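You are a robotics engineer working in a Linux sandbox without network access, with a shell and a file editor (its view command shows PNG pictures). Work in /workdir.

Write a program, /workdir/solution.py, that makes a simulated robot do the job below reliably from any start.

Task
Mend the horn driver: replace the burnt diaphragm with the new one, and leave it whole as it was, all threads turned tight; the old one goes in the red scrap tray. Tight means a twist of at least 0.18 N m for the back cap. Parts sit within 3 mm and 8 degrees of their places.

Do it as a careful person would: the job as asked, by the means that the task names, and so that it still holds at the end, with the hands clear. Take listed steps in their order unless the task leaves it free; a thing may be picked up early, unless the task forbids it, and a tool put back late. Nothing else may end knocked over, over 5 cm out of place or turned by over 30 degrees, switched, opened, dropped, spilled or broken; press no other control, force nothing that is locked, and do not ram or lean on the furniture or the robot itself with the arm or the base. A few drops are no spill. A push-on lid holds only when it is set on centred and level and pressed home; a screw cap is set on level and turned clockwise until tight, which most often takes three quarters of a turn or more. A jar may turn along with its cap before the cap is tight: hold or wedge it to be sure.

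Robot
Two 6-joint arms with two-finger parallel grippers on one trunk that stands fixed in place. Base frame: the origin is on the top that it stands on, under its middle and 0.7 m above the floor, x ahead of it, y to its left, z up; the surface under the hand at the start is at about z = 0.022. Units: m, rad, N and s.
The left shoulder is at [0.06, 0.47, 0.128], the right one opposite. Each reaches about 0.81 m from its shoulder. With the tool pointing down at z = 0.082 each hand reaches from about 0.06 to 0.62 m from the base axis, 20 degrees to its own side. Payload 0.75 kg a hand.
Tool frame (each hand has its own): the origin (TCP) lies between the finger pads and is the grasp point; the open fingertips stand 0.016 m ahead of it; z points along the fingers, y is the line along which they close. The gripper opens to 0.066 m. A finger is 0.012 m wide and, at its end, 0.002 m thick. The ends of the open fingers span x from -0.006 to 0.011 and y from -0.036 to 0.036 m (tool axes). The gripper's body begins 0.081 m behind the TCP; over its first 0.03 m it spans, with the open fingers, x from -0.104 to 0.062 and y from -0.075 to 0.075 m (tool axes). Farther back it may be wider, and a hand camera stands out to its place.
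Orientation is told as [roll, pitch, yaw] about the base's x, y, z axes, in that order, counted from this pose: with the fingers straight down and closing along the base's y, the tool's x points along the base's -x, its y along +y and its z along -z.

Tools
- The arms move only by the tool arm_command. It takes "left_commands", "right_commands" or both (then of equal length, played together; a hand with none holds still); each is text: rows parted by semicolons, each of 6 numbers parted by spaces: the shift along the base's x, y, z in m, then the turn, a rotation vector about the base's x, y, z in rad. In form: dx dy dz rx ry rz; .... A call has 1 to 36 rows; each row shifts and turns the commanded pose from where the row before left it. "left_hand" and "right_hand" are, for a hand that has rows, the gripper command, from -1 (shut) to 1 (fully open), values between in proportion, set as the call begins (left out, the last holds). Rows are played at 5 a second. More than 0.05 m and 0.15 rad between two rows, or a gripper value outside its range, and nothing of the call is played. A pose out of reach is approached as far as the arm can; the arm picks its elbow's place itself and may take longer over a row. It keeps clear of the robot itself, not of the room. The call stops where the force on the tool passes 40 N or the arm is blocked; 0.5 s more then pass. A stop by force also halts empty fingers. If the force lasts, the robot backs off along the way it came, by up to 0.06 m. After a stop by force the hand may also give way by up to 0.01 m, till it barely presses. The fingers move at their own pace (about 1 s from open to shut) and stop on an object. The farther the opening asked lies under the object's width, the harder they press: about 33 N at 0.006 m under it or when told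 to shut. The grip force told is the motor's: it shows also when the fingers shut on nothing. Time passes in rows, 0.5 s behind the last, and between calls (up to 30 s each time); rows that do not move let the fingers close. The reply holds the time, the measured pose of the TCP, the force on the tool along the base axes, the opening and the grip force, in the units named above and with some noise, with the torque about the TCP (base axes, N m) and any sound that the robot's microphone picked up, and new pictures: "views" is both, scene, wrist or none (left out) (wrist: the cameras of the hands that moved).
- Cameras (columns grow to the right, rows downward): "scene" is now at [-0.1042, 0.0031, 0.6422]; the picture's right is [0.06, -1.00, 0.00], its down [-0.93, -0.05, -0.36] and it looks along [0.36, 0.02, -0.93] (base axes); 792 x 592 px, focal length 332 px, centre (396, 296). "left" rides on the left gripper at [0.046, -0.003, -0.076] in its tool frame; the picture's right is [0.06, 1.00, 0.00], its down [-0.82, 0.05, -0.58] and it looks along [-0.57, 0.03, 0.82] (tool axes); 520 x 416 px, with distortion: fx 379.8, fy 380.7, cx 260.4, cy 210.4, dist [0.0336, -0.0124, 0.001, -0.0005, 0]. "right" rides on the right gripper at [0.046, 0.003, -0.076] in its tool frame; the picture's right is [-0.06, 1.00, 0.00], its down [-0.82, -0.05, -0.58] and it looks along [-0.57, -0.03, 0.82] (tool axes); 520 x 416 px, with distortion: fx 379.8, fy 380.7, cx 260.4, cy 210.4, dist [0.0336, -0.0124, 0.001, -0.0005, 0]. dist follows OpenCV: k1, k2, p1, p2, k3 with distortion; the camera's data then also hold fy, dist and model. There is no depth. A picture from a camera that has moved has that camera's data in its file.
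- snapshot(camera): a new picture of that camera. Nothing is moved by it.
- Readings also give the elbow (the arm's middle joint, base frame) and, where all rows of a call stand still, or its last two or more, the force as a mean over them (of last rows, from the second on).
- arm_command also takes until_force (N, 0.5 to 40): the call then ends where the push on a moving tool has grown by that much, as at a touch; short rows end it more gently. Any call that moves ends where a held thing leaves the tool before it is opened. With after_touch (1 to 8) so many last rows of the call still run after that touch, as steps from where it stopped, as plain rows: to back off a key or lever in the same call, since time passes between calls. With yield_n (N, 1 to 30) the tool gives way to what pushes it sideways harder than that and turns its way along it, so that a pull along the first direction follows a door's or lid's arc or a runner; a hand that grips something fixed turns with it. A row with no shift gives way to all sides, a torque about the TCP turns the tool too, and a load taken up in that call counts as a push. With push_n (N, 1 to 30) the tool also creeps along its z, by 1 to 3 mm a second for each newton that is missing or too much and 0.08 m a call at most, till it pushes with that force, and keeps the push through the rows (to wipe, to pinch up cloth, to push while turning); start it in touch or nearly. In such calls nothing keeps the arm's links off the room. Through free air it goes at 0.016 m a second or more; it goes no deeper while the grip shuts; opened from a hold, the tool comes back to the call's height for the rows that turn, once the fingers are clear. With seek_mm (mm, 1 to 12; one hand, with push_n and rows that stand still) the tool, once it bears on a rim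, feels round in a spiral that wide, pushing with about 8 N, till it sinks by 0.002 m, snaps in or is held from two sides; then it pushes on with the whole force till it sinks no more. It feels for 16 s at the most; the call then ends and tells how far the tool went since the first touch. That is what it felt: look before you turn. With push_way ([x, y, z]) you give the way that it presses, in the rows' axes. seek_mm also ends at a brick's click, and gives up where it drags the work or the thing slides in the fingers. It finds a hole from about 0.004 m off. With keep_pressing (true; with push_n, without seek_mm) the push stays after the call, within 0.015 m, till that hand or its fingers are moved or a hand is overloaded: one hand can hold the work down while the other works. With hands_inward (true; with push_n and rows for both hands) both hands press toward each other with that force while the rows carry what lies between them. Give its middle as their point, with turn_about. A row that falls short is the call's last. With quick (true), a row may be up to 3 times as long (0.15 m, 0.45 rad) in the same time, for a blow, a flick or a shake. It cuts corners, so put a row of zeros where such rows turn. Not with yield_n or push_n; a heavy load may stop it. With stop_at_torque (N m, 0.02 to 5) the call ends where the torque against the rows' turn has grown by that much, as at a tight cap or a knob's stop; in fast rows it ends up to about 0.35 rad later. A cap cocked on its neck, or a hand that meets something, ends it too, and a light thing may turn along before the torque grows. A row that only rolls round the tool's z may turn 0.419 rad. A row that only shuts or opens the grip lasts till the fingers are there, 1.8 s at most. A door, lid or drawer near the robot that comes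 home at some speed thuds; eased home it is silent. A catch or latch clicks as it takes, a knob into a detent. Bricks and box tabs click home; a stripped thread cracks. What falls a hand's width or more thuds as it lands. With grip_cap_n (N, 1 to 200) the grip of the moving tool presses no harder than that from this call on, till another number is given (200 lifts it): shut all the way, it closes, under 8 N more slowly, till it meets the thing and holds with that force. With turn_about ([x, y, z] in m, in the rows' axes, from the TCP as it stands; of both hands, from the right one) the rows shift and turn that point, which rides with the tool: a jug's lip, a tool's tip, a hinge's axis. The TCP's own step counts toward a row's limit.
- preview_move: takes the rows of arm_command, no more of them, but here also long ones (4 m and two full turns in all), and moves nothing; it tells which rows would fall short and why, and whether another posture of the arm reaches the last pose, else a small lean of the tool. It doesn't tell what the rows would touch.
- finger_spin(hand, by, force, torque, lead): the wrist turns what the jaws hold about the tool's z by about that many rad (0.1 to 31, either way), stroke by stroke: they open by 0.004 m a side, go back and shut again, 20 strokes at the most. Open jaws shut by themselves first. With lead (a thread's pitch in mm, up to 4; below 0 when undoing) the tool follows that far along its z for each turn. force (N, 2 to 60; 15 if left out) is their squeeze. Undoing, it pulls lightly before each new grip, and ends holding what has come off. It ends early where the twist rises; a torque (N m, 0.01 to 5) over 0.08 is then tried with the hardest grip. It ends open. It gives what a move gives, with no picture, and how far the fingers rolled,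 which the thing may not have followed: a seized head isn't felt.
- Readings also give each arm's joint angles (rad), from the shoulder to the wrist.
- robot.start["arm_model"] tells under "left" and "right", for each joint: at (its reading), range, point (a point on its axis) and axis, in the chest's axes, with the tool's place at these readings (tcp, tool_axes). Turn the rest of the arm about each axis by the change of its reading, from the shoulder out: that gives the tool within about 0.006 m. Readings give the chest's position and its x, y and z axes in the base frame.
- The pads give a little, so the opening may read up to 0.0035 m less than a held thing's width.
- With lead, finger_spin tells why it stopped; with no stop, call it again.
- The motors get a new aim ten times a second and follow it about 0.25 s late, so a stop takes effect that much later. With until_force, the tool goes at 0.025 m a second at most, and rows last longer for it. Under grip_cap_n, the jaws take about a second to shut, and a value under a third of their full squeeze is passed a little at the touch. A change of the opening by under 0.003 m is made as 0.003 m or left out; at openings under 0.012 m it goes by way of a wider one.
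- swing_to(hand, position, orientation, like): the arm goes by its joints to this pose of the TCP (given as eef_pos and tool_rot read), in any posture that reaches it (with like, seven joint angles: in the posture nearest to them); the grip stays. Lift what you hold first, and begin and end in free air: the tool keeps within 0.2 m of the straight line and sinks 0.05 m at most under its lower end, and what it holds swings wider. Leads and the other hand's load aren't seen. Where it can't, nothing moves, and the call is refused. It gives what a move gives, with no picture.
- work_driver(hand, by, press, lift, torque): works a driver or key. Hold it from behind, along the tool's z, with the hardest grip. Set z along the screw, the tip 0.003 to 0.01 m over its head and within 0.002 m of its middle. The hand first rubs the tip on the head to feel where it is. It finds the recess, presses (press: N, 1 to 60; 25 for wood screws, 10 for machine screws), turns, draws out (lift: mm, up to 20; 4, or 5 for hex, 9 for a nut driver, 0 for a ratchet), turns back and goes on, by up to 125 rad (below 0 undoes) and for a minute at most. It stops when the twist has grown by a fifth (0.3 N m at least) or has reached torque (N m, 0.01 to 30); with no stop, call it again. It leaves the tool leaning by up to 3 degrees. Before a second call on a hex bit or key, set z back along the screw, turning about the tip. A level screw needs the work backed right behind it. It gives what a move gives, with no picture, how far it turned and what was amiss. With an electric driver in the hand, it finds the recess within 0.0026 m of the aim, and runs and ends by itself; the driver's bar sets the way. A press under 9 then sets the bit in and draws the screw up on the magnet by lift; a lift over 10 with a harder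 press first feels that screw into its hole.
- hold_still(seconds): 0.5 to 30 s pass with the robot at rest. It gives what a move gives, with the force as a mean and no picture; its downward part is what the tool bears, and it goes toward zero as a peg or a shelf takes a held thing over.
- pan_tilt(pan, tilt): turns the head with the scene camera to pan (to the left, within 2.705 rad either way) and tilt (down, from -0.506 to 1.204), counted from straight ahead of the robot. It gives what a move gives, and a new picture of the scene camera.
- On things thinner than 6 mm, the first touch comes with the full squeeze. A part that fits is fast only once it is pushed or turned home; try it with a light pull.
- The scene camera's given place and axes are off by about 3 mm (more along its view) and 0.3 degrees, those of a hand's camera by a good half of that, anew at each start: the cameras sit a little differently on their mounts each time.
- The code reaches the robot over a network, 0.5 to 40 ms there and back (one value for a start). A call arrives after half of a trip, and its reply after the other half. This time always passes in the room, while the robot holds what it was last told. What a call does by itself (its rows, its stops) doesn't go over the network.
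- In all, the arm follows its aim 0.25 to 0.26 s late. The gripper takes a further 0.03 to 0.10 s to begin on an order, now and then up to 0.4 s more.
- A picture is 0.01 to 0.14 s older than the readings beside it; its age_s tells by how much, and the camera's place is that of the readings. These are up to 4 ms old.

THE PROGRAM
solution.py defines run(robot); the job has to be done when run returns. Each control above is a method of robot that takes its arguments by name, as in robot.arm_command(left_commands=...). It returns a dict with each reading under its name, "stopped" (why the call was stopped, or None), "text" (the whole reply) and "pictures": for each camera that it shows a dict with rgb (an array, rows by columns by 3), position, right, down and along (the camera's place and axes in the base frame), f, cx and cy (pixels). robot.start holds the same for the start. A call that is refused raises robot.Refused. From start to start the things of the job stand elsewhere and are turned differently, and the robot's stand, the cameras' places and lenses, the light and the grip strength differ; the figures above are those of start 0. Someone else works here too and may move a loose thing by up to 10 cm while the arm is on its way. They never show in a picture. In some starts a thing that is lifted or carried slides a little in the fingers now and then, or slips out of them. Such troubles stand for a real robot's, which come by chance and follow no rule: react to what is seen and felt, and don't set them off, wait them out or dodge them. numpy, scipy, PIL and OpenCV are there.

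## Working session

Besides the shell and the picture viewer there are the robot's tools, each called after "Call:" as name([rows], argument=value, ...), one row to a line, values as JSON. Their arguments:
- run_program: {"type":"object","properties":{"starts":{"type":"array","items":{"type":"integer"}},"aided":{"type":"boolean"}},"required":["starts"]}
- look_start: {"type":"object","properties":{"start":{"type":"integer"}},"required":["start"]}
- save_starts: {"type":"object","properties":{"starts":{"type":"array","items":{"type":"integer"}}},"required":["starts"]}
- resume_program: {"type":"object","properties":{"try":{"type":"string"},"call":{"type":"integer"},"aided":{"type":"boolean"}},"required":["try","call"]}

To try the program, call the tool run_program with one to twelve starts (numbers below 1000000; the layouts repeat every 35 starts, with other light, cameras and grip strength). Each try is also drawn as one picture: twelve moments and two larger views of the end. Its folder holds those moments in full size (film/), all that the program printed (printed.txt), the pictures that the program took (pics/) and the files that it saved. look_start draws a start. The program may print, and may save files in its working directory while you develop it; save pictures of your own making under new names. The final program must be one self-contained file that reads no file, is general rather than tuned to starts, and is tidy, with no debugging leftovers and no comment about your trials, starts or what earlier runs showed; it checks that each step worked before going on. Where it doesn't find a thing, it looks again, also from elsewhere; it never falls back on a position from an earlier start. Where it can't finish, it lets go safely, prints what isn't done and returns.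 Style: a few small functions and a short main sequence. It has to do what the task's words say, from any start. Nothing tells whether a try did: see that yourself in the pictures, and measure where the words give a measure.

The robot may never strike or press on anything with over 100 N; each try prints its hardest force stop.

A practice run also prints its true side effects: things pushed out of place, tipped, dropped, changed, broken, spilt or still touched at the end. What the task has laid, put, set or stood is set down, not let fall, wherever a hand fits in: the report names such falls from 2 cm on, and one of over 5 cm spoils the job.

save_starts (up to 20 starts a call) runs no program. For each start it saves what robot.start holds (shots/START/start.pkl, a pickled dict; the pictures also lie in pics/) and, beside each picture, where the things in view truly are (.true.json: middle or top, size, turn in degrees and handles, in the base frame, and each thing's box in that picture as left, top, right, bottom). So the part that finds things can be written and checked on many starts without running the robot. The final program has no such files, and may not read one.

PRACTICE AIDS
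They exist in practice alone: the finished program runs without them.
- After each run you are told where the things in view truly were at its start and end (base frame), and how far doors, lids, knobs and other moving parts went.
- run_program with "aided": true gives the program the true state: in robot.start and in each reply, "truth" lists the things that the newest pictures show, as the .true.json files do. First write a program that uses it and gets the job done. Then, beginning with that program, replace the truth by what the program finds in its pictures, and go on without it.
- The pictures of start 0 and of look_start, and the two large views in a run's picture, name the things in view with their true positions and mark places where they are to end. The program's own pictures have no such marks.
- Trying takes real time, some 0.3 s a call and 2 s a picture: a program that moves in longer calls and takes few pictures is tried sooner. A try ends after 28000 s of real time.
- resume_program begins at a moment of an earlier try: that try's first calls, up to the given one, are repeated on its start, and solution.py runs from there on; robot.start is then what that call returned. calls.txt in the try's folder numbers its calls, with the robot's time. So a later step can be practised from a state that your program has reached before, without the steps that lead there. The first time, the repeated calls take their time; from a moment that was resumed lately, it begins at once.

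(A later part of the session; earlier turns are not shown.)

```bash
cd /workdir/runs; ls -d 016*; for s in 0 1 2 5; do echo "=== $s"; sed -n '/## tighten/,$p' 016_start$s/log.txt | grep -v '^      T' | cut -c1-170 | tail -n 48; done
```

```text
016_start0
016_start1
016_start10
016_start11
016_start2
016_start4
016_start5
016_start6
016_start7
016_start9
=== 0
326 478s r d[0.8 -2.0 -10.6 -18.9 1.8 -2.3] -> [139.6 -44.6 93.0] [-52.1 -14.3] -2.285 F -0.4 -1.4 16.2 Mz 0.0 w 0.0403 33.2 
327 480s r d[0.0 0.0 -0.2 24.8 8.0 -478.4] -> [139.7 -44.8 92.8] [-57.1 -13.6] -2.754 F -0.5 -2.4 12.9 Mz 0.06 w 0.0403 33.2 
328 481s r d[0.0 0.0 0.0 4.2 1.3 -79.9] -> [139.8 -44.8 92.8] [-56.4 -13.8] -2.833 F -0.9 -7.2 12.6 Mz 0.04 w 0.0403 32.8 
329 482s r d[0.0 0.0 0.0 4.2 1.3 -79.9] -> [139.8 -44.8 92.8] [-56.5 -13.0] -2.915 F -2.1 -4.5 13.7 Mz 0.06 w 0.0403 32.7 
330 484s r d[0.0 0.0 0.0 4.2 1.3 -79.9] -> [139.8 -44.9 92.7] [-54.7 -13.0] -2.997 F 0.2 -2.9 16.7 Mz 0.06 w 0.0403 33.1 
331 485s r d[0.0 0.0 0.0 4.2 1.3 -79.9] -> [139.9 -44.9 92.7] [-53.2 -14.1] -3.084 F -0.6 -3.5 14.1 Mz 0.03 w 0.0403 33.0 
332 486s r d[0.0 0.0 0.0 4.2 1.3 -79.9] -> [139.9 -45.0 92.6] [-53.2 -13.2] 3.126 F 0.1 -1.5 16.3 Mz 0.05 w 0.0403 32.6 
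333 488s r d[0.0 0.0 0.0 4.2 1.3 -79.9] -> [139.9 -45.0 92.6] [-52.4 -11.7] 3.04 F -0.7 -5.4 14.3 Mz 0.05 w 0.0403 33.0 
334 489s r d[0.0 0.0 0.0 4.2 1.3 -79.9] -> [139.9 -45.1 92.5] [-50.3 -14.5] 2.967 F -0.9 -1.5 17.2 Mz 0.05 w 0.0403 33.4 
335 490s r d[0.0 0.0 0.0 4.2 1.3 -79.9] -> [139.9 -45.0 92.5] [-50.1 -13.5] 2.881 F -1.7 -5.9 14.1 Mz 0.01 w 0.0403 33.1 
336 492s r d[0.0 0.0 0.0 4.2 1.3 -79.9] -> [139.9 -45.0 92.5] [-51.4 -13.8] 2.805 F -1.0 -1.7 17.0 Mz 0.0 w 0.0403 32.8 
337 493s r d[0.0 0.0 0.0 4.2 1.3 -79.9] -> [139.9 -45.1 92.5] [-51.8 -13.1] 2.723 F -1.1 -5.5 13.9 Mz 0.01 w 0.0403 32.8 
338 494s r d[0.0 0.0 0.0 4.2 1.3 -79.9] -> [139.9 -45.1 92.4] [-51.4 -13.1] 2.646 F -1.5 -9.6 14.5 Mz 0.02 w 0.0403 33.4 
339 496s r d[0.0 0.0 0.0 4.2 1.3 -79.9] -> [139.8 -45.1 92.4] [-52.8 -13.2] 2.561 F -2.0 -6.1 15.8 Mz 0.02 w 0.0403 33.2 
340 497s r d[0.0 0.0 0.0 4.2 1.3 -79.9] -> [139.8 -45.1 92.3] [-50.1 -14.5] 2.487 F -0.8 -7.1 15.5 Mz 0.06 w 0.0403 33.1 
341 498s r d[0.0 0.0 0.0 4.2 1.3 -79.9] -> [139.8 -45.2 92.3] [-49.6 -12.9] 2.402 F -1.2 -6.5 14.1 Mz -0.02 w 0.0403 32.9 
342 500s r d[0.0 0.0 0.0 4.2 1.3 -79.9] -> [139.7 -45.2 92.3] [-52.7 -12.5] 2.325 F -1.6 -6.0 15.1 Mz 0.02 w 0.0403 33.0 
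343 501s r d[0.0 0.0 0.0 4.2 1.3 -79.9] -> [139.7 -45.2 92.2] [-49.7 -13.3] 2.253 F -1.8 -7.1 13.0 Mz 0.05 w 0.0403 33.1 
344 503s r d[0.0 0.0 0.0 4.2 1.3 -79.9] -> [139.6 -45.2 92.2] [-50.7 -12.4] 2.163 F -1.0 -5.7 14.4 Mz 0.02 w 0.0403 33.2 
345 504s r d[0.0 0.0 0.0 4.2 1.3 -79.9] -> [139.6 -45.3 92.2] [-52.1 -13.3] 2.084 F -0.4 -3.2 14.7 Mz 0.01 w 0.0403 32.7 
346 505s r d[0.0 0.0 0.0 4.2 1.3 -79.9] -> [139.5 -45.3 92.1] [-50.9 -13.8] 2.007 F -1.1 -4.1 15.8 Mz 0.06 w 0.0403 33.3 
347 507s r d[0.0 0.0 0.0 4.2 1.3 -79.9] -> [139.5 -45.3 92.1] [-51.9 -15.2] 1.929 F -1.8 -4.1 16.9 Mz 0.02 w 0.0403 33.0 
348 508s r d[0.0 0.0 0.0 4.2 1.3 -79.9] -> [139.4 -45.3 92.1] [-51.5 -16.2] 1.839 F -0.2 -5.2 15.3 Mz 0.03 w 0.0403 33.5 
349 509s r d[0.0 0.0 0.0 4.2 1.3 -79.9] -> [139.4 -45.3 92.0] [-51.9 -15.7] 1.773 F -0.7 -3.7 16.7 Mz 0.05 w 0.0403 33.7 
350 511s r d[0.0 0.0 0.0 4.2 1.3 -79.9] -> [139.2 -45.2 91.9] [-52.4 -16.4] 1.691 F -2.1 -6.2 15.4 Mz 0.06 w 0.0403 32.6 
351 512s r d[0.0 0.0 0.0 4.2 1.3 -79.9] -> [139.2 -45.2 91.8] [-51.3 -16.2] 1.613 F -0.5 -5.8 13.4 Mz 0.05 w 0.0403 32.8 
352 513s r d[0.0 0.0 0.0 4.2 1.3 -79.9] -> [139.2 -45.2 91.8] [-51.7 -16.9] 1.531 F -2.1 -7.3 13.2 Mz 0.04 w 0.0403 32.5 
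353 515s r d[0.0 0.0 0.0 4.2 1.3 -79.9] -> [139.1 -45.2 91.8] [-52.3 -17.1] 1.456 F -1.8 -6.0 12.7 Mz 0.07 w 0.0403 32.8 
354 516s r d[0.0 0.0 0.0 4.2 1.3 -79.9] -> [139.1 -45.1 91.7] [-53.1 -15.9] 1.374 F -2.1 -6.4 13.1 Mz 0.05 w 0.0403 33.0 
355 517s r d[0.0 0.0 0.0 4.2 1.3 -79.9] -> [139.0 -45.1 91.7] [-51.4 -16.6] 1.295 F -2.4 -6.7 12.6 Mz 0.04 w 0.0403 32.5 
356 519s r d[0.0 0.0 0.0 4.2 1.3 -79.9] -> [139.0 -45.1 91.6] [-53.5 -17.2] 1.211 F -1.2 -3.5 14.0 Mz 0.06 w 0.0403 32.4 
357 520s r d[0.0 0.0 0.0 4.2 1.3 -79.9] -> [138.9 -45.1 91.6] [-52.3 -17.4] 1.133 F -0.4 -3.1 14.2 Mz 0.03 w 0.0403 33.2 
358 521s r d[0.0 0.0 0.0 4.2 1.3 -79.9] -> [138.9 -45.1 91.5] [-52.9 -18.1] 1.052 F -1.3 -2.9 13.6 Mz 0.07 w 0.0403 32.7 
359 523s r d[0.0 0.0 0.0 4.2 1.3 -79.9] -> [138.9 -45.0 91.5] [-54.4 -17.0] 0.965 F -2.0 -2.8 15.2 Mz 0.0 w 0.0403 33.0 
360 524s r d[0.0 0.0 0.0 4.2 1.3 -79.9] -> [138.8 -45.0 91.4] [-54.9 -18.4] 0.888 F -1.2 -2.6 14.6 Mz 0.05 w 0.0403 33.3 
361 525s r d[0.0 0.0 0.0 4.2 1.3 -79.9] -> [138.8 -45.0 91.4] [-54.0 -19.0] 0.81 F -1.8 -6.4 12.7 Mz 0.03 w 0.0403 33.2 
362 527s r d[0.0 0.0 0.0 4.2 1.3 -79.9] -> [138.9 -44.9 91.6] [-54.1 -17.3] 0.726 F -1.4 -4.4 15.9 Mz 0.06 w 0.0403 33.2 
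363 528s r d[0.0 0.0 0.0 4.2 1.3 -79.9] -> [138.9 -44.9 91.6] [-54.4 -17.8] 0.655 F -1.9 -6.7 13.2 Mz 0.11 w 0.0403 32.9 
364 530s r d[0.0 0.0 0.0 4.2 1.3 -79.9] -> [138.9 -44.9 91.6] [-55.5 -17.6] 0.585 F -2.2 -6.4 12.8 Mz 0.14 w 0.0403 32.9 
365 531s r d[0.0 0.0 0.0 4.2 1.3 -79.9] -> [138.8 -44.8 91.5] [-56.3 -18.4] 0.52 F -2.5 -6.4 12.8 Mz 0.28 w 0.0403 33.1 
366 532s r d[0.0 0.0 0.0 4.2 1.3 -79.9] -> [138.8 -44.8 91.5] [-55.9 -17.9] 0.464 F -0.4 -3.9 13.3 Mz 0.46 w 0.0403 32.8 
367 533s r d[-0.8 2.0 10.6 18.9 -1.7 2.3] -> [138.7 -44.8 91.5] [-57.8 -18.3] 0.455 F 1.3 -2.6 0.0 Mz 0.5 w 0.0403 33.1 
368 535s r d[0.0 0.0 0.0 0.0 0.0 0.0] hand=1.00 -> [138.8 -44.6 91.7] [-56.3 -18.2] 0.398 F -0.9 -1.2 -1.0 Mz 0.02 w 0.066 0.1 
   369 see driver q 0.83 [142.6 -50.5 -0.0] tilt[0.3 -2.0] yaw 0.002 moved [1.0 -0.2 -0.0]
   369 see back cap q 0.86 [141.6 -50.2 44.8] tilt[0.8 -0.5] yaw 0.003 moved [0.0 -0.0 -0.2]
370 538s r d[0.0 0.0 54.6 -0.4 -3.4 -0.3] -> [138.8 -42.1 144.5] [-54.3 -15.1] 0.396 F 1.3 3.8 0.7 Mz 0.02 w 0.066 0.1 
371 541s r d[29.2 -212.3 111.7 -72.2 -3.3 1196.9] -> [168.3 -251.1 263.8] [-18.9 -3.4] 1.592 F 0.5 2.8 1.5 Mz 0.0 w 0.066 0.1 
372 541s r d[0.9 3.7 -2.1 -5.6 4.4 1.2] -> [169.1 -251.2 263.7] [-20.9 -5.5] 1.595 F 0.5 -0.1 2.0 Mz -0.01 w 0.066 0.0 
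=== 1
312 462s r d[0.0 0.0 0.0 -194.0 -63.1 5196.0] -> [139.6 -48.0 96.3] [-27.3 11.7] -2.32 F 1.7 4.5 -0.4 Mz 0.02 w 0.0655 0.1 
   313 see driver q 0.86 [140.4 -45.1 -0.2] tilt[0.7 -0.4] yaw 0.001 moved [-0.1 0.3 -0.2]
   313 see back cap q 0.92 [140.5 -45.4 45.9] tilt[-2.5 -3.1] yaw 0.001 moved [0.0 -0.0 -1.7]
314 463s r d[0.4 -0.1 0.0 -0.2 0.1 4.7] -> [140.8 -48.0 96.6] [-30.1 11.6] -2.32 F 0.4 4.0 0.2 Mz 0.0 w 0.0655 0.1 
315 465s r d[-0.7 0.1 0.0 0.0 0.0 1.7] -> [140.4 -48.0 96.7] [-28.7 10.1] -2.313 F 1.1 0.9 -1.3 Mz 0.02 w 0.0655 0.0 
316 466s r d[-0.3 0.1 0.0 0.0 0.0 0.8] -> [140.3 -47.9 96.9] [-28.7 10.1] -2.313 F -0.4 -0.1 -2.2 Mz 0.02 w 0.0655 0.1 
317 467s r d[0.0 0.2 -1.3 3.3 -0.5 0.2] -> [140.7 -47.5 96.3] [-32.8 5.7] -2.314 F 0.8 4.2 0.8 Mz 0.03 w 0.0655 0.0 
318 469s r d[-0.5 0.1 0.0 0.0 0.0 1.2] -> [139.2 -47.2 96.3] [-32.8 5.7] -2.313 F 0.6 3.0 0.1 Mz -0.01 w 0.0655 0.2 
319 470s r d[1.0 -0.2 0.0 0.0 0.0 -2.3] -> [139.2 -47.3 96.4] [-32.8 5.7] -2.313 F 0.3 2.6 -0.3 Mz 0.0 w 0.0655 0.1 
   miss [0.9 -0.5 -0.8 4.4 3.6 -1.1] at [139.6 -44.9 97.7]
320 472s r d[0.0 0.0 0.0 0.0 0.0 0.0] hand=-0.09 -> [140.6 -47.7 96.6] [-30.0 5.8] -2.313 F 0.3 4.5 -0.5 Mz -0.01 w 0.0403 32.5 
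   CAP 0.04594421627281338 1.466342906070453
321 472s r d[-0.9 -1.6 -10.6 -18.9 1.9 1.6] -> [140.6 -47.7 96.6] [-30.0 5.8] -2.313 F -0.5 -0.2 11.1 Mz -0.05 w 0.0403 33.4 
322 474s r d[0.0 0.0 -0.5 52.4 -4.9 -1465.4] -> [140.7 -47.7 95.9] [-36.7 5.6] 2.513 F 0.6 0.4 13.0 Mz 0.08 w 0.0403 33.4 
323 475s r d[0.0 0.0 0.0 2.9 -0.3 -79.9] -> [140.7 -47.7 95.8] [-37.2 4.2] 2.433 F -0.4 0.6 10.9 Mz 0.02 w 0.0403 33.1 
324 477s r d[0.0 0.0 0.0 2.9 -0.3 -79.9] -> [140.7 -47.8 95.8] [-37.5 4.9] 2.356 F 0.6 -1.4 9.8 Mz 0.04 w 0.0403 33.1 
325 478s r d[0.0 0.0 0.0 2.9 -0.3 -79.9] -> [140.7 -47.8 95.8] [-35.8 3.9] 2.267 F -0.1 0.6 8.8 Mz 0.02 w 0.0403 33.1 
326 479s r d[0.0 0.0 0.0 2.9 -0.3 -79.9] -> [140.7 -47.8 95.7] [-36.7 3.4] 2.187 F 0.7 0.6 10.1 Mz 0.04 w 0.0403 32.6 
327 481s r d[0.0 0.0 0.0 2.9 -0.3 -79.9] -> [140.6 -47.8 95.7] [-37.5 4.6] 2.103 F 0.8 1.6 10.9 Mz -0.03 w 0.0403 33.2 
328 482s r d[0.0 0.0 0.0 2.9 -0.3 -79.9] -> [140.6 -47.8 95.6] [-37.1 5.2] 2.028 F 0.2 0.0 9.5 Mz 0.06 w 0.0403 33.1 
329 483s r d[0.0 0.0 0.0 2.9 -0.3 -79.9] -> [140.6 -47.8 95.6] [-37.3 4.8] 1.943 F 1.4 -2.0 7.1 Mz 0.07 w 0.0403 33.3 
330 485s r d[0.0 0.0 0.0 2.9 -0.3 -79.9] -> [140.6 -47.8 95.6] [-37.8 4.2] 1.866 F 0.5 -1.9 7.9 Mz 0.0 w 0.0403 32.1 
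331 486s r d[0.0 0.0 0.0 2.9 -0.3 -79.9] -> [140.6 -47.8 95.5] [-37.2 6.2] 1.785 F 0.0 -2.9 5.4 Mz 0.03 w 0.0403 33.2 
332 487s r d[0.0 0.0 0.0 2.9 -0.3 -79.9] -> [140.6 -47.8 95.5] [-38.2 7.0] 1.703 F -0.2 -2.8 6.4 Mz 0.01 w 0.0403 32.9 
333 489s r d[0.0 0.0 0.0 2.9 -0.3 -79.9] -> [140.5 -47.8 95.5] [-37.3 6.2] 1.619 F 1.0 0.8 9.4 Mz 0.0 w 0.0403 32.5 
334 490s r d[0.0 0.0 0.0 2.9 -0.3 -79.9] -> [140.5 -47.7 95.4] [-37.8 8.0] 1.545 F 0.4 -4.2 6.5 Mz 0.02 w 0.0403 32.8 
335 491s r d[0.0 0.0 0.0 2.9 -0.3 -79.9] -> [140.5 -47.7 95.4] [-37.4 7.1] 1.462 F 0.8 -3.2 6.6 Mz 0.02 w 0.0403 33.3 
336 493s r d[0.0 0.0 0.0 2.9 -0.3 -79.9] -> [140.5 -47.7 95.4] [-37.9 9.3] 1.382 F -0.4 -4.1 6.3 Mz 0.03 w 0.0403 33.1 
337 494s r d[0.0 0.0 0.0 2.9 -0.3 -79.9] -> [140.5 -47.7 95.4] [-37.2 8.0] 1.306 F 0.1 -4.0 5.3 Mz 0.01 w 0.0403 33.0 
338 495s r d[0.0 0.0 0.0 2.9 -0.3 -79.9] -> [140.4 -47.8 95.4] [-36.8 9.9] 1.229 F -1.0 -3.6 5.7 Mz 0.05 w 0.0403 33.2 
339 497s r d[0.0 0.0 0.0 2.9 -0.3 -79.9] -> [140.4 -47.8 95.4] [-38.4 9.8] 1.143 F -0.4 1.7 11.5 Mz 0.01 w 0.0403 33.6 
340 498s r d[0.0 0.0 0.0 2.9 -0.3 -79.9] -> [140.4 -47.8 95.4] [-36.3 10.7] 1.07 F -0.3 -1.8 6.9 Mz 0.05 w 0.0403 32.2 
341 499s r d[0.0 0.0 0.0 2.9 -0.3 -79.9] -> [140.4 -47.8 95.3] [-37.0 11.1] 0.99 F 0.2 -4.2 5.7 Mz 0.04 w 0.0403 32.6 
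342 501s r d[0.0 0.0 0.0 2.9 -0.3 -79.9] -> [140.4 -47.7 95.3] [-36.2 10.6] 0.904 F 0.6 -5.4 6.8 Mz 0.03 w 0.0403 33.0 
343 502s r d[0.0 0.0 0.0 2.9 -0.3 -79.9] -> [140.4 -47.7 95.3] [-33.8 12.0] 0.827 F -0.2 -5.1 5.5 Mz 0.05 w 0.0403 33.0 
344 503s r d[0.0 0.0 0.0 2.9 -0.3 -79.9] -> [140.4 -47.7 95.3] [-35.6 11.9] 0.749 F 0.2 -0.8 10.5 Mz 0.02 w 0.0403 32.9 
345 505s r d[0.0 0.0 0.0 2.9 -0.3 -79.9] -> [140.4 -47.7 95.2] [-34.2 12.4] 0.674 F -0.4 -0.6 9.4 Mz 0.08 w 0.0403 33.0 
346 506s r d[0.0 0.0 0.0 2.9 -0.3 -79.9] -> [140.4 -47.7 95.2] [-33.7 12.2] 0.597 F 0.5 -4.8 6.1 Mz 0.09 w 0.0403 33.3 
347 507s r d[0.0 0.0 0.0 2.9 -0.3 -79.9] -> [140.4 -47.7 95.2] [-33.1 13.2] 0.525 F 0.0 -1.6 9.1 Mz 0.2 w 0.0403 32.9 
348 509s r d[0.0 0.0 0.0 2.9 -0.3 -79.9] -> [140.4 -47.7 95.2] [-33.9 12.2] 0.459 F 1.3 -1.2 9.2 Mz 0.24 w 0.0403 32.6 
349 510s r d[0.0 0.0 0.0 2.9 -0.3 -79.9] -> [140.4 -47.7 95.1] [-33.3 12.0] 0.4 F 0.8 -3.1 5.7 Mz 0.51 w 0.0403 32.7 
350 511s r d[0.9 1.6 10.6 18.9 -1.9 -1.6] -> [140.4 -47.7 95.1] [-33.2 12.1] 0.396 F 1.1 -1.0 -0.5 Mz 0.43 w 0.0403 32.8 
351 512s r d[0.0 0.0 0.0 0.0 0.0 0.0] hand=1.00 -> [140.7 -48.0 95.3] [-35.1 15.0] 0.345 F 0.5 2.0 -0.3 Mz 0.04 w 0.0661 0.0 
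   352 see driver q 0.90 [141.1 -45.3 0.0] tilt[-0.2 0.3] yaw -0.003 moved [0.6 0.0 0.0]
   352 see back cap q 0.93 [140.5 -45.3 45.1] tilt[4.6 1.0] yaw 0.001 moved [-0.0 0.0 0.1]
353 516s r d[0.0 0.0 53.4 -0.2 -2.0 -4.7] -> [140.8 -46.7 151.3] [-37.0 14.4] 0.344 F -0.4 -1.2 -1.1 Mz -0.01 w 0.0661 0.0 
354 518s r d[29.4 -215.6 107.4 -28.8 16.2 1205.5] -> [170.6 -256.9 263.6] [-9.9 3.3] 1.543 F 1.3 3.6 1.4 Mz -0.01 w 0.0661 0.1 
355 519s r d[1.5 3.4 -2.1 -6.9 1.8 0.8] -> [171.1 -257.3 263.1] [-8.9 3.2] 1.545 F -0.1 -0.8 1.6 Mz 0.0 w 0.0661 0.0 
=== 2
   322 see back cap q 0.95 [138.4 -48.8 45.8] tilt[-1.6 -2.7] yaw 0.002 moved [0.0 -0.0 -1.6]
323 463s r d[-2.2 -0.9 -1.2 -2.1 10.6 6.5] -> [136.1 -54.8 96.3] [53.3 -10.7] -2.332 F -0.5 -2.5 -0.8 Mz -0.01 w 0.0659 0.0 
   miss [-0.2 0.1 -0.4 -5.0 0.2 1.8] at [138.5 -48.8 97.2]
324 464s r d[0.0 0.0 0.0 0.0 0.0 0.0] hand=-0.09 -> [135.9 -55.2 96.3] [53.9 -5.5] -2.326 F 0.5 -1.9 0.9 Mz -0.01 w 0.0406 24.5 
   CAP 0.04577350936283835 0.9300513317758767
325 465s r d[0.2 -1.8 -10.4 -18.3 5.2 -1.7] -> [136.0 -55.2 96.3] [53.9 -5.5] -2.326 F -0.2 -3.4 15.2 Mz 0.01 w 0.0406 24.1 
326 466s r d[-0.0 0.0 -0.3 -56.1 12.0 -928.3] -> [135.3 -53.8 95.9] [55.2 -10.7] 3.04 F 0.1 -0.3 8.6 Mz 0.06 w 0.0406 24.3 
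327 468s r d[0.0 0.0 0.0 -4.8 1.0 -79.9] -> [135.3 -53.6 95.9] [57.6 -12.6] 2.96 F 0.3 -3.3 9.0 Mz 0.02 w 0.0406 24.2 
328 469s r d[0.0 0.0 0.0 -4.8 1.0 -79.9] -> [135.3 -53.4 95.8] [56.6 -12.7] 2.869 F -1.1 -2.6 9.0 Mz 0.02 w 0.0406 24.1 
329 470s r d[0.0 0.0 0.0 -4.8 1.0 -79.9] -> [135.4 -53.3 95.8] [57.9 -13.1] 2.801 F 0.4 -0.4 9.4 Mz 0.12 w 0.0406 24.0 
330 472s r d[0.0 0.0 0.0 -4.8 1.0 -79.9] -> [135.4 -53.4 95.8] [57.3 -14.0] 2.714 F -0.1 1.4 10.0 Mz 0.04 w 0.0406 24.3 
331 473s r d[0.0 0.0 0.0 -4.8 1.0 -79.9] -> [135.5 -53.2 95.8] [59.4 -14.4] 2.639 F -0.5 0.6 9.4 Mz 0.09 w 0.0406 23.5 
332 474s r d[0.0 0.0 0.0 -4.8 1.0 -79.9] -> [135.6 -53.1 95.7] [57.0 -15.6] 2.548 F -0.1 1.5 10.3 Mz 0.05 w 0.0406 24.1 
333 476s r d[0.0 0.0 0.0 -4.8 1.0 -79.9] -> [135.7 -53.0 95.7] [58.2 -16.3] 2.478 F -0.9 0.7 9.6 Mz 0.08 w 0.0406 23.9 
334 477s r d[0.0 0.0 0.0 -4.8 1.0 -79.9] -> [135.8 -52.9 95.7] [58.6 -16.0] 2.396 F -0.2 -1.9 6.3 Mz 0.09 w 0.0406 24.0 
335 478s r d[0.0 0.0 0.0 -4.8 1.0 -79.9] -> [136.1 -52.6 95.7] [58.1 -15.8] 2.316 F -0.6 -0.5 10.1 Mz 0.09 w 0.0406 24.1 
336 480s r d[0.0 0.0 0.0 -4.8 1.0 -79.9] -> [136.2 -52.5 95.7] [57.7 -16.9] 2.236 F 0.3 3.3 11.4 Mz 0.1 w 0.0406 24.2 
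337 481s r d[0.0 0.0 0.0 -4.8 1.0 -79.9] -> [136.3 -52.4 95.7] [58.4 -17.6] 2.156 F 1.2 4.0 12.4 Mz 0.06 w 0.0406 23.8 
338 482s r d[0.0 0.0 0.0 -4.8 1.0 -79.9] -> [136.4 -52.3 95.6] [58.0 -18.2] 2.075 F -0.2 0.6 6.9 Mz 0.06 w 0.0406 24.0 
339 484s r d[0.0 0.0 0.0 -4.8 1.0 -79.9] -> [136.6 -52.2 95.6] [57.4 -17.9] 1.995 F 0.9 1.7 9.5 Mz 0.06 w 0.0406 23.6 
340 485s r d[0.0 0.0 0.0 -4.8 1.0 -79.9] -> [136.6 -52.2 95.5] [56.4 -18.0] 1.915 F 0.7 2.7 11.2 Mz 0.06 w 0.0406 24.0 
341 486s r d[0.0 0.0 0.0 -4.8 1.0 -79.9] -> [136.7 -52.1 95.4] [57.8 -18.6] 1.834 F 2.2 2.8 8.5 Mz 0.04 w 0.0406 24.5 
342 487s r d[0.0 0.0 0.0 -4.8 1.0 -79.9] -> [136.9 -52.1 95.4] [56.5 -20.1] 1.752 F 0.7 3.1 9.0 Mz 0.02 w 0.0406 23.9 
343 489s r d[0.0 0.0 0.0 -4.8 1.0 -79.9] -> [137.0 -52.1 95.4] [56.2 -18.3] 1.674 F 1.1 2.7 10.7 Mz 0.07 w 0.0406 23.9 
344 490s r d[0.0 0.0 0.0 -4.8 1.0 -79.9] -> [137.3 -52.0 95.2] [56.5 -19.6] 1.595 F 1.2 3.8 10.2 Mz 0.05 w 0.0406 23.9 
345 491s r d[0.0 0.0 0.0 -4.8 1.0 -79.9] -> [137.4 -52.0 95.2] [54.9 -20.1] 1.515 F 1.0 4.9 10.5 Mz 0.08 w 0.0406 24.3 
346 493s r d[0.0 0.0 0.0 -4.8 1.0 -79.9] -> [137.6 -52.0 95.1] [55.7 -19.9] 1.431 F 0.6 3.1 9.2 Mz 0.06 w 0.0406 24.0 
347 494s r d[0.0 0.0 0.0 -4.8 1.0 -79.9] -> [137.7 -52.0 95.1] [54.7 -21.3] 1.353 F 0.7 4.6 8.8 Mz 0.05 w 0.0406 24.0 
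348 495s r d[0.0 0.0 0.0 -4.8 1.0 -79.9] -> [137.8 -52.2 95.2] [54.5 -20.0] 1.271 F 2.0 4.1 11.1 Mz 0.1 w 0.0406 23.6 
349 497s r d[0.0 0.0 0.0 -4.8 1.0 -79.9] -> [138.0 -52.2 95.1] [57.3 -20.9] 1.188 F 1.5 4.0 9.2 Mz 0.07 w 0.0406 24.3 
350 498s r d[0.0 0.0 0.0 -4.8 1.0 -79.9] -> [138.1 -52.2 95.0] [57.7 -21.0] 1.108 F 0.8 4.7 9.5 Mz 0.07 w 0.0406 24.4 
351 499s r d[0.0 0.0 0.0 -4.8 1.0 -79.9] -> [138.2 -52.3 95.0] [57.1 -21.3] 1.032 F 1.1 4.3 9.4 Mz 0.07 w 0.0406 23.9 
352 500s r d[0.0 0.0 0.0 -4.8 1.0 -79.9] -> [138.3 -52.5 95.2] [56.4 -20.8] 0.949 F 1.1 4.6 11.8 Mz 0.1 w 0.0406 23.9 
353 502s r d[0.0 0.0 0.0 -4.8 1.0 -79.9] -> [138.4 -52.6 95.1] [55.1 -21.4] 0.873 F 1.3 3.8 9.0 Mz 0.07 w 0.0406 23.7 
354 503s r d[0.0 0.0 0.0 -4.8 1.0 -79.9] -> [138.5 -52.7 95.1] [55.9 -20.2] 0.791 F 0.4 1.3 5.4 Mz 0.04 w 0.0406 23.8 
355 504s r d[0.0 0.0 0.0 -4.8 1.0 -79.9] -> [138.6 -52.8 95.1] [55.8 -21.8] 0.712 F 1.5 0.7 8.2 Mz 0.07 w 0.0406 23.7 
356 506s r d[0.0 0.0 0.0 -4.8 1.0 -79.9] -> [138.7 -52.9 95.0] [55.5 -20.0] 0.633 F 1.8 2.2 9.8 Mz 0.09 w 0.0406 24.0 
357 507s r d[0.0 0.0 0.0 -4.8 1.0 -79.9] -> [138.7 -53.0 95.0] [55.4 -20.7] 0.56 F 2.9 1.0 8.9 Mz 0.14 w 0.0406 24.0 
358 508s r d[0.0 0.0 0.0 -4.8 1.0 -79.9] -> [138.9 -53.0 94.8] [56.0 -19.8] 0.494 F 2.6 2.8 9.3 Mz 0.27 w 0.0406 23.7 
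359 510s r d[0.0 0.0 0.0 -4.8 1.0 -79.9] -> [139.0 -53.1 94.8] [54.7 -19.0] 0.427 F 2.8 3.1 9.4 Mz 0.42 w 0.0406 24.3 
360 511s r d[0.0 0.0 0.0 -4.8 1.0 -79.9] -> [139.0 -53.2 94.7] [54.2 -20.7] 0.373 F 3.3 2.4 10.3 Mz 0.63 w 0.0406 24.4 
361 512s r d[-0.2 1.8 10.5 18.2 -5.3 1.7] -> [138.9 -53.2 94.8] [53.8 -19.9] 0.37 F 1.8 3.5 0.3 Mz 0.62 w 0.0406 23.7 
362 514s r d[0.0 0.0 0.0 0.0 0.0 0.0] hand=1.00 -> [135.6 -54.6 95.1] [63.1 -10.4] 0.308 F 0.3 0.5 -0.4 Mz -0.02 w 0.0656 0.0 
   363 see driver q 0.84 [140.2 -48.1 -0.1] tilt[0.0 0.4] yaw 0.001 moved [1.8 0.6 -0.1]
   363 see back cap q 0.92 [138.3 -48.8 44.9] tilt[4.8 0.1] yaw 0.002 moved [-0.1 0.0 -0.1]
364 517s r d[0.0 0.0 53.9 0.9 3.7 -0.1] -> [134.5 -53.5 149.1] [68.0 -13.2] 0.305 F -0.8 -1.3 -0.9 Mz -0.02 w 0.0656 0.1 
365 519s r d[34.9 -211.8 109.9 68.3 -23.9 1232.0] -> [169.8 -261.9 264.1] [77.7 -9.5] 1.539 F 1.7 2.3 2.2 Mz -0.01 w 0.0656 0.1 
366 520s r d[1.3 3.6 -2.0 -5.3 4.9 1.0] -> [170.5 -261.5 262.5] [81.9 -2.4] 1.541 F -1.2 -0.4 -0.6 Mz -0.02 w 0.0656 0.1 
=== 5
364 522s r d[0.0 0.0 0.0 -4.7 -0.1 -79.9] -> [138.1 -53.4 98.9] [61.4 -6.9] 2.428 F 0.2 4.2 11.9 Mz 0.1 w 0.0403 32.9 
365 524s r d[0.0 0.0 0.0 -4.7 -0.1 -79.9] -> [138.2 -53.3 98.9] [60.0 -6.9] 2.346 F 0.4 2.4 9.0 Mz 0.06 w 0.0403 33.1 
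366 525s r d[0.0 0.0 0.0 -4.7 -0.1 -79.9] -> [138.4 -53.2 98.9] [60.4 -6.9] 2.266 F 0.7 4.2 11.6 Mz 0.07 w 0.0403 33.1 
367 526s r d[0.0 0.0 0.0 -4.7 -0.1 -79.9] -> [138.3 -53.2 98.9] [59.0 -7.3] 2.185 F 0.3 4.4 11.7 Mz 0.07 w 0.0403 33.4 
368 528s r d[0.0 0.0 0.0 -4.7 -0.1 -79.9] -> [138.5 -53.1 98.9] [58.7 -7.0] 2.105 F 1.3 4.7 10.0 Mz 0.08 w 0.0403 33.4 
369 529s r d[0.0 0.0 0.0 -4.7 -0.1 -79.9] -> [138.6 -53.0 98.9] [58.9 -8.8] 2.028 F 0.8 5.1 10.6 Mz 0.07 w 0.0403 33.1 
370 531s r d[0.0 0.0 0.0 -4.7 -0.1 -79.9] -> [138.8 -52.9 98.8] [58.4 -9.2] 1.946 F 1.4 3.4 9.7 Mz 0.06 w 0.0403 33.5 
371 532s r d[0.0 0.0 0.0 -4.7 -0.1 -79.9] -> [139.0 -52.7 98.8] [57.3 -9.7] 1.866 F 1.2 3.3 8.1 Mz 0.05 w 0.0403 32.8 
372 533s r d[0.0 0.0 0.0 -4.7 -0.1 -79.9] -> [139.2 -52.7 98.8] [57.7 -10.4] 1.794 F 0.9 4.0 7.5 Mz 0.09 w 0.0403 32.7 
373 535s r d[0.0 0.0 0.0 -4.7 -0.1 -79.9] -> [139.4 -52.7 98.7] [57.8 -9.1] 1.709 F 0.9 4.0 7.4 Mz 0.05 w 0.0403 33.5 
374 536s r d[0.0 0.0 0.0 -4.7 -0.1 -79.9] -> [139.7 -52.6 98.6] [58.7 -10.5] 1.63 F 0.3 3.7 6.7 Mz 0.07 w 0.0403 33.0 
375 537s r d[0.0 0.0 0.0 -4.7 -0.1 -79.9] -> [139.9 -52.6 98.6] [56.8 -10.2] 1.55 F 0.6 3.2 7.6 Mz 0.08 w 0.0403 32.7 
376 539s r d[0.0 0.0 0.0 -4.7 -0.1 -79.9] -> [140.0 -52.6 98.5] [57.1 -11.7] 1.471 F 0.8 3.6 7.0 Mz 0.04 w 0.0401 33.3 
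377 540s r d[0.0 0.0 0.0 -4.7 -0.1 -79.9] -> [140.2 -52.7 98.5] [56.0 -10.5] 1.386 F 0.7 4.6 7.7 Mz 0.06 w 0.0401 33.1 
378 541s r d[0.0 0.0 0.0 -4.7 -0.1 -79.9] -> [140.3 -52.8 98.6] [56.8 -12.1] 1.309 F 0.6 3.8 6.6 Mz 0.07 w 0.0401 32.8 
379 543s r d[0.0 0.0 0.0 -4.7 -0.1 -79.9] -> [140.4 -52.8 98.5] [55.7 -10.4] 1.227 F 0.4 4.0 7.9 Mz 0.06 w 0.0401 33.0 
380 544s r d[0.0 0.0 0.0 -4.7 -0.1 -79.9] -> [140.6 -52.9 98.5] [54.9 -9.5] 1.147 F 1.5 6.4 10.5 Mz 0.08 w 0.0401 32.7 
381 545s r d[0.0 0.0 0.0 -4.7 -0.1 -79.9] -> [140.8 -52.9 98.4] [55.5 -11.2] 1.066 F 1.8 6.5 11.5 Mz 0.06 w 0.0401 33.1 
382 547s r d[0.0 0.0 0.0 -4.7 -0.1 -79.9] -> [141.0 -53.1 98.2] [54.9 -11.1] 0.988 F 0.8 3.9 7.1 Mz 0.1 w 0.0401 32.9 
383 548s r d[0.0 0.0 0.0 -4.7 -0.1 -79.9] -> [141.2 -53.2 98.2] [54.5 -9.9] 0.904 F 1.4 6.5 11.3 Mz 0.02 w 0.0401 33.1 
384 549s r d[0.0 0.0 0.0 -4.7 -0.1 -79.9] -> [141.3 -53.3 98.1] [53.4 -8.6] 0.824 F 1.0 4.5 9.9 Mz 0.04 w 0.0401 33.1 
385 551s r d[0.0 0.0 0.0 -4.7 -0.1 -79.9] -> [141.4 -53.5 98.1] [52.6 -11.3] 0.745 F 1.0 4.2 9.3 Mz 0.05 w 0.0401 33.2 
386 552s r d[0.0 0.0 0.0 -4.7 -0.1 -79.9] -> [141.5 -53.6 98.0] [52.2 -9.7] 0.668 F 1.4 5.2 11.5 Mz 0.06 w 0.0401 33.5 
387 553s r d[0.0 0.0 0.0 -4.7 -0.1 -79.9] -> [141.6 -53.7 98.2] [52.1 -9.9] 0.585 F 2.2 5.4 10.5 Mz 0.07 w 0.0401 33.4 
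388 555s r d[0.0 0.0 0.0 -4.7 -0.1 -79.9] -> [141.7 -53.9 98.2] [50.0 -7.7] 0.506 F 1.7 5.2 9.1 Mz 0.09 w 0.0401 33.5 
389 556s r d[0.0 0.0 0.0 -4.7 -0.1 -79.9] -> [141.8 -54.0 98.1] [49.8 -8.1] 0.427 F 1.5 5.6 11.1 Mz 0.08 w 0.0401 33.2 
390 557s r d[0.0 0.0 0.0 -4.7 -0.1 -79.9] -> [141.9 -54.2 98.1] [48.5 -8.1] 0.344 F 1.5 3.0 10.1 Mz 0.1 w 0.0401 32.4 
391 559s r d[0.0 0.0 0.0 -4.7 -0.1 -79.9] -> [141.8 -54.1 98.1] [48.4 -6.6] 0.265 F 1.0 3.6 8.6 Mz 0.09 w 0.0401 32.7 
392 560s r d[0.0 0.0 0.0 -4.7 -0.1 -79.9] -> [141.9 -54.3 98.0] [49.1 -7.1] 0.185 F 1.0 2.7 8.2 Mz 0.11 w 0.0401 33.2 
393 561s r d[0.0 0.0 0.0 -4.7 -0.1 -79.9] -> [141.9 -54.4 98.0] [49.7 -5.1] 0.1 F 1.8 4.2 9.7 Mz 0.07 w 0.0401 33.8 
394 563s r d[0.0 0.0 0.0 -4.7 -0.1 -79.9] -> [142.0 -54.6 98.0] [51.1 -4.0] 0.019 F 1.7 3.2 8.1 Mz 0.06 w 0.0401 32.8 
395 564s r d[0.0 0.0 0.0 -4.7 -0.1 -79.9] -> [142.1 -54.9 98.2] [50.9 -3.0] -0.059 F 1.9 2.8 7.8 Mz 0.09 w 0.0401 32.7 
396 565s r d[0.0 0.0 0.0 -4.7 -0.1 -79.9] -> [142.1 -55.0 98.1] [50.9 -3.8] -0.134 F 2.2 2.9 8.2 Mz 0.07 w 0.0401 33.3 
397 567s r d[0.0 0.0 0.0 -4.7 -0.1 -79.9] -> [142.1 -55.2 98.1] [51.7 -2.2] -0.218 F 1.1 -0.4 8.3 Mz 0.07 w 0.0401 32.7 
398 568s r d[0.0 0.0 0.0 -4.7 -0.1 -79.9] -> [142.0 -55.3 98.1] [52.8 -1.4] -0.295 F 1.7 0.1 8.5 Mz 0.08 w 0.0401 33.2 
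399 569s r d[0.0 0.0 0.0 -4.7 -0.1 -79.9] -> [142.0 -55.4 98.0] [51.0 1.1] -0.38 F 0.1 -0.5 9.4 Mz 0.07 w 0.0401 32.8 
400 571s r d[0.0 0.0 0.0 -4.7 -0.1 -79.9] -> [141.9 -55.5 97.9] [52.3 0.4] -0.447 F 1.2 -1.3 7.5 Mz 0.16 w 0.0401 33.2 
401 572s r d[0.0 0.0 0.0 -4.7 -0.1 -79.9] -> [141.8 -55.7 97.9] [51.1 0.6] -0.523 F 1.8 0.2 10.7 Mz 0.23 w 0.0401 33.3 
402 573s r d[0.0 0.0 0.0 -4.7 -0.1 -79.9] -> [141.8 -55.8 97.9] [50.7 2.2] -0.588 F 1.4 0.3 8.3 Mz 0.37 w 0.0405 32.2 
403 575s r d[0.0 0.0 0.0 -4.7 -0.1 -79.9] -> [141.7 -55.9 97.9] [49.0 2.2] -0.639 F 0.2 -5.7 6.9 Mz 0.56 w 0.0405 33.3 
404 575s r d[1.5 1.4 10.4 18.2 -5.4 -2.3] -> [141.8 -55.9 97.9] [50.2 3.5] -0.646 F 3.1 2.3 0.5 Mz 0.54 w 0.0405 32.7 
405 577s r d[0.0 0.0 0.0 0.0 0.0 0.0] hand=1.00 -> [140.4 -55.8 98.0] [52.9 3.5] -0.707 F -0.1 -0.6 -1.4 Mz 0.0 w 0.0655 0.0 
   406 see driver q 0.83 [142.4 -51.6 -0.6] tilt[2.1 3.0] yaw -0.005 moved [0.7 0.1 -0.6]
   406 see back cap q 0.88 [141.7 -51.8 44.8] tilt[5.4 -0.8] yaw -0.002 moved [0.1 -0.1 -0.2]
407 580s r d[0.0 0.0 56.0 0.7 2.9 -0.2] -> [140.4 -54.0 154.5] [56.3 4.6] -0.705 F 1.0 2.5 0.7 Mz -0.02 w 0.0655 0.0 
408 583s r d[0.0 0.0 0.0 136.6 -42.3 2445.8] -> [139.6 -54.6 153.8] [60.9 5.2] 1.738 F 0.6 1.0 -0.5 Mz 0.0 w 0.0655 0.1 
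409 585s r d[29.2 -209.1 110.2 -18.3 1.5 -282.2] -> [169.1 -259.9 268.8] [58.4 -8.3] 1.464 F 2.0 3.2 1.6 Mz 0.01 w 0.0655 0.0 
410 586s r d[1.2 3.7 -2.0 -5.4 4.8 1.0] -> [169.4 -260.5 269.0] [60.6 -6.5] 1.464 F -1.0 -0.8 -0.5 Mz -0.02 w 0.0655 0.0 
```

```bash
cd /workdir/runs; for s in 6 9 10 11; do echo "=== $s"; sed -n '/## tighten/,$p' 016_start$s/log.txt | grep -v '^      T' | grep -E 'CAP|Mz 0\.[2-9]|see back' | cut -c1-170; done; echo; grep -v '^      T' 016_start7/log.txt | tail -n 22 | cut -c1-190; grep -n 'see clamp' 016_start7/log.txt
```

```text
=== 6
   276 see back cap q 0.95 [144.0 -49.0 51.5] tilt[9.7 -17.3] yaw 0.002 moved [0.2 -0.4 0.5]
   CAP 0.0514625011882182 5.2
   286 see back cap q 0.85 [144.2 -48.7 48.6] tilt[7.8 -13.5] yaw 0.002 moved [0.5 -0.1 -2.9]
   CAP 0.04856439903228307 5.2
   299 see back cap q 0.94 [144.1 -48.7 46.8] tilt[5.8 -12.4] yaw 0.002 moved [0.3 -0.1 -1.7]
   CAP 0.046820597393868735 4.219575397722745
   312 see back cap q 0.94 [144.0 -48.7 45.6] tilt[3.7 -10.2] yaw 0.002 moved [0.2 -0.1 -1.2]
   CAP 0.04558517399214639 0.338378314798923
370 530s r d[0.0 0.0 0.0 2.5 -2.9 -79.9] -> [143.7 -51.5 94.0] [-28.9 44.9] -0.695 F 0.0 -2.8 7.8 Mz 0.27 w 0.0409 20.7 
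371 532s r d[0.0 0.0 0.0 2.5 -2.9 -79.9] -> [143.6 -51.4 93.9] [-32.2 44.5] -0.761 F 0.3 -1.9 7.5 Mz 0.39 w 0.0409 21.3 
372 533s r d[0.0 0.0 0.0 2.5 -2.9 -79.9] -> [143.4 -51.1 93.8] [-29.3 43.5] -0.845 F 0.5 0.8 7.5 Mz 0.33 w 0.0406 21.5 
373 534s r d[0.0 0.0 0.0 2.5 -2.9 -79.9] -> [143.4 -51.1 93.7] [-29.2 44.4] -0.913 F 1.0 0.7 5.3 Mz 0.47 w 0.0406 20.5 
374 535s r d[-0.8 1.9 10.5 18.9 -2.0 2.4] -> [143.6 -51.6 93.7] [-28.3 46.2] -0.929 F 1.3 1.0 -3.1 Mz 0.31 w 0.0406 20.8 
   376 see back cap q 0.91 [144.0 -48.9 45.4] tilt[11.2 -10.3] yaw 0.002 moved [0.2 -0.4 0.4]
=== 9
   288 see back cap q 0.98 [139.6 -48.3 51.5] tilt[9.3 -14.4] yaw -0.007 moved [0.6 -0.1 0.5]
   CAP 0.05145381216126873 5.2
   297 see back cap q 0.97 [139.3 -48.3 48.7] tilt[1.3 -10.2] yaw -0.007 moved [0.2 -0.1 -2.8]
   CAP 0.04868453043440315 5.2
   310 see back cap q 0.96 [139.2 -48.3 47.2] tilt[1.0 -8.7] yaw -0.007 moved [0.1 -0.1 -1.5]
   CAP 0.047222506274779606 5.2
   318 see back cap q 0.97 [139.1 -48.3 45.6] tilt[-1.6 -7.7] yaw -0.007 moved [0.1 -0.1 -1.6]
   CAP 0.045593844771087376 0.3656183702208178
361 508s r d[0.0 0.0 0.0 -5.4 1.6 -79.8] -> [138.0 -53.9 97.3] [63.8 -10.9] 0.497 F -0.3 -3.8 8.9 Mz 0.3 w 0.0403 32.9 
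362 509s r d[0.0 0.0 0.0 -5.4 1.6 -79.8] -> [138.0 -53.9 97.3] [62.7 -11.3] 0.44 F -0.5 -3.2 9.6 Mz 0.43 w 0.0403 32.9 
363 510s r d[0.0 0.0 0.0 -5.4 1.6 -79.8] -> [138.0 -53.9 97.2] [63.1 -12.4] 0.382 F -0.2 -4.8 7.7 Mz 0.7 w 0.0403 33.1 
364 511s r d[1.5 1.4 10.4 18.2 -5.4 -2.3] -> [138.0 -53.9 97.3] [62.3 -10.9] 0.375 F 1.1 -0.5 -0.2 Mz 0.64 w 0.0403 33.3 
   366 see back cap q 0.91 [139.2 -48.2 44.8] tilt[9.4 -0.6] yaw -0.007 moved [0.1 0.0 -0.2]
=== 10
   305 see back cap q 0.96 [138.8 -3.2 50.6] tilt[9.1 -10.2] yaw 0.002 moved [0.3 -0.1 -0.4]
   CAP 0.05055966597508924 5.2
   318 see back cap q 0.91 [138.7 -3.1 48.8] tilt[6.4 -7.9] yaw 0.002 moved [0.2 -0.0 -1.7]
   CAP 0.04882736506526934 5.2
   331 see back cap q 0.93 [138.7 -3.1 47.3] tilt[3.2 -6.0] yaw 0.002 moved [0.2 -0.0 -1.5]
   CAP 0.047299439116808416 5.2
   341 see back cap q 0.88 [138.6 -3.0 45.8] tilt[2.7 -4.8] yaw 0.002 moved [0.1 0.0 -1.5]
   CAP 0.04579633370584923 1.0017561201018745
382 546s r d[0.0 0.0 0.0 0.9 0.9 -80.0] -> [138.5 1.7 95.9] [-15.9 -10.8] 0.442 F 0.4 -5.3 9.8 Mz 0.3 w 0.0404 29.7 
383 547s r d[0.0 0.0 0.0 0.9 0.9 -80.0] -> [138.5 1.7 95.9] [-15.7 -11.8] 0.386 F 0.4 -0.4 13.7 Mz 0.46 w 0.0404 30.6 
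384 548s r d[-1.0 1.7 11.4 19.0 -1.6 2.6] -> [138.5 1.7 95.9] [-15.8 -11.7] 0.38 F 0.4 0.1 -0.2 Mz 0.45 w 0.0404 29.8 
   386 see back cap q 0.93 [138.4 -3.1 45.1] tilt[6.5 -0.4] yaw 0.002 moved [-0.0 -0.0 0.1]
=== 11
   296 see back cap q 0.99 [143.3 -46.8 50.9] tilt[7.2 -10.5] yaw -0.008 moved [0.3 -0.2 -0.1]
   CAP 0.05091131563203012 5.2
   307 see back cap q 0.90 [143.2 -46.7 48.8] tilt[5.1 -6.8] yaw -0.008 moved [0.2 -0.0 -2.1]
   CAP 0.048841160269873236 5.2
   320 see back cap q 0.93 [143.2 -46.7 47.2] tilt[3.1 -4.9] yaw -0.008 moved [0.2 -0.1 -1.6]
   CAP 0.047203591805867404 5.2
   328 see back cap q 0.93 [143.1 -46.7 45.7] tilt[1.6 -3.7] yaw -0.008 moved [0.1 -0.1 -1.5]
   CAP 0.0456540555277505 0.5547760410207769
375 530s r d[0.0 0.0 0.0 0.4 -2.0 -80.0] -> [142.9 -55.7 94.6] [-7.0 34.4] 0.257 F -1.3 -7.2 7.0 Mz 0.21 w 0.0405 33.2 
376 531s r d[0.0 0.0 0.0 0.4 -2.0 -80.0] -> [142.8 -55.7 94.6] [-7.8 34.1] 0.196 F -0.2 -7.2 6.1 Mz 0.33 w 0.0405 32.9 
377 532s r d[0.0 0.0 0.0 0.4 -2.0 -80.0] -> [142.8 -55.6 94.6] [-10.9 33.8] 0.141 F -0.3 -5.5 7.0 Mz 0.58 w 0.0405 33.2 
378 533s r d[0.9 1.6 10.4 18.9 -2.2 -1.6] -> [142.8 -55.6 94.6] [-9.0 36.1] 0.138 F -0.4 -2.7 1.1 Mz 0.58 w 0.0405 32.6 
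   380 see back cap q 0.94 [143.0 -46.8 44.7] tilt[9.1 0.0] yaw -0.008 moved [-0.0 -0.1 -0.3]

   miss [0.2 -0.1 -0.3 -3.1 -1.6 2.9] at [256.1 -7.8 77.9]
   197 see clamp ring q 1.00 [258.0 -10.9 -0.7] tilt[0.5 5.4] yaw -0.973 moved [0.3 -0.9 -0.3]
198 291s r d[0.5 -1.0 -30.6 -3.1 -1.6 1.5] -> [254.8 -5.4 62.1] [-4.8 -17.8] 2.17 F -1.0 -0.4 1.9 Mz -0.04 w 0.0657 0.0 
199 292s r d[0.4 2.1 9.6 17.6 -6.0 -0.8] -> [254.8 -5.7 61.6] [-4.8 -17.8] 2.17 F -0.9 -2.9 -0.8 Mz -0.02 w 0.0657 0.0 
200 294s r d[0.6 -1.3 -20.4 -16.9 7.1 -2.1] -> [253.9 -7.1 39.5] [4.1 2.8] 2.171 F -1.6 -2.7 -1.9 Mz 0.0 w 0.0657 0.2 
201 295s r d[1.6 0.5 1.0 3.2 -1.4 -2.7] -> [255.9 -5.2 41.9] [-0.8 -4.2] 2.169 F -0.4 -1.2 -0.6 Mz 0.0 w 0.0657 0.1 
202 296s r d[-0.7 -1.6 -0.0 -7.9 3.3 0.0] -> [255.6 -5.9 41.8] [1.1 -1.7] 2.17 F 1.1 2.8 -0.7 Mz -0.05 w 0.0657 0.1 
   miss [-0.2 -1.0 -0.6 -1.5 -0.5 0.5] at [256.8 -7.8 37.9]
   203 see clamp ring q 1.00 [257.7 -9.9 -0.6] tilt[-1.6 11.1] yaw -0.969 moved [-0.3 1.0 0.1]
204 299s r d[-0.5 -0.1 -20.6 -1.0 0.4 0.9] -> [254.4 -7.6 20.6] [5.2 8.4] 2.17 F -0.2 -2.0 -0.8 Mz 0.0 w 0.0657 0.1 
205 300s r d[0.7 1.6 -0.0 8.2 -3.5 -0.0] -> [255.5 -6.5 20.6] [1.7 1.1] 2.17 F 0.7 2.1 -1.1 Mz -0.03 w 0.0657 0.1 
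206 301s r d[-0.5 0.2 0.0 0.0 0.0 1.2] -> [255.6 -6.3 20.7] [0.0 -0.0] 2.17 F 0.3 1.0 -1.3 Mz 0.0 w 0.0657 0.0 
207 303s r d[-0.5 0.2 0.0 0.0 0.0 1.2] -> [255.5 -6.0 21.0] [-0.5 -2.8] 2.169 F 0.1 2.3 -0.1 Mz -0.01 w 0.0657 0.1 
208 304s r d[-0.4 0.2 0.0 0.0 0.0 0.8] -> [255.5 -6.0 21.1] [-0.5 -2.8] 2.169 F 1.7 3.7 0.0 Mz -0.03 w 0.0657 0.0 
209 305s r d[-0.4 0.2 0.0 0.0 0.0 0.8] -> [255.1 -5.9 21.2] [-0.5 -2.8] 2.169 F 1.0 3.2 -0.9 Mz -0.04 w 0.0657 0.0 
   miss [-0.0 -0.1 0.0 -2.6 1.1 5.5] at [256.3 -7.8 17.3]
   210 see clamp ring q 1.00 [257.6 -9.7 -0.5] tilt[-0.9 12.4] yaw -0.970 moved [-0.1 0.3 0.2]
   miss [-0.1 0.2 0.2 -2.6 1.1 4.1] at [256.3 -7.8 17.3]
211 307s r d[0.0 0.0 0.0 0.0 0.0 0.0] hand=-0.09 -> [255.1 -6.0 21.2] [-0.5 -2.8] 2.169 F 1.2 2.4 0.2 Mz 0.04 w 0.0449 23.6 
212 310s r d[0.0 0.0 30.0 0.0 0.0 0.0] -> [256.0 -4.6 51.3] [1.1 -1.7] 2.168 F -1.0 -1.1 0.2 Mz -0.02 w 0.0295 0.0 stopped in row 8 (right hand): the held thing left the tool; the commanded 
   213 see clamp ring q 0.21 [256.7 -16.6 27.3] tilt[44.5 33.9] yaw -2.413 moved [-1.8 -8.3 -2.3]
!! TROUBLE in pick the clamp ring is not where it should be
137:   85 see clamp ring q 0.86 [141.8 -52.1 63.7] tilt[-1.3 5.5] yaw 0.004 moved [-0.1 -0.1 -0.3]
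145:   91 see clamp ring q 0.82 [141.7 -52.0 64.0] tilt[1.6 -0.5] yaw -0.004 moved [-0.2 -0.0 -0.0]
154:   98 see clamp ring q 0.95 [141.7 -51.9 64.1] tilt[2.6 -1.1] yaw -0.004 moved [-0.3 0.1 0.1]
162:   104 see clamp ring q 0.97 [142.7 -50.7 85.8] tilt[6.8 -10.3] yaw -0.003 moved [-0.2 -0.2 -0.1]
178:   112 see clamp ring q 0.98 [258.2 -8.8 30.2] tilt[1.9 3.6] yaw -0.973 moved [0.6 -0.5 -0.1]
184:   117 see clamp ring q 1.00 [257.7 -10.0 -0.4] tilt[3.1 10.1] yaw -0.972 moved [-0.3 -2.0 -0.4]
309:   197 see clamp ring q 1.00 [258.0 -10.9 -0.7] tilt[0.5 5.4] yaw -0.973 moved [0.3 -0.9 -0.3]
316:   203 see clamp ring q 1.00 [257.7 -9.9 -0.6] tilt[-1.6 11.1] yaw -0.969 moved [-0.3 1.0 0.1]
324:   210 see clamp ring q 1.00 [257.6 -9.7 -0.5] tilt[-0.9 12.4] yaw -0.970 moved [-0.1 0.3 0.2]
328:   213 see clamp ring q 0.21 [256.7 -16.6 27.3] tilt[44.5 33.9] yaw -2.413 moved [-1.8 -8.3 -2.3]
```

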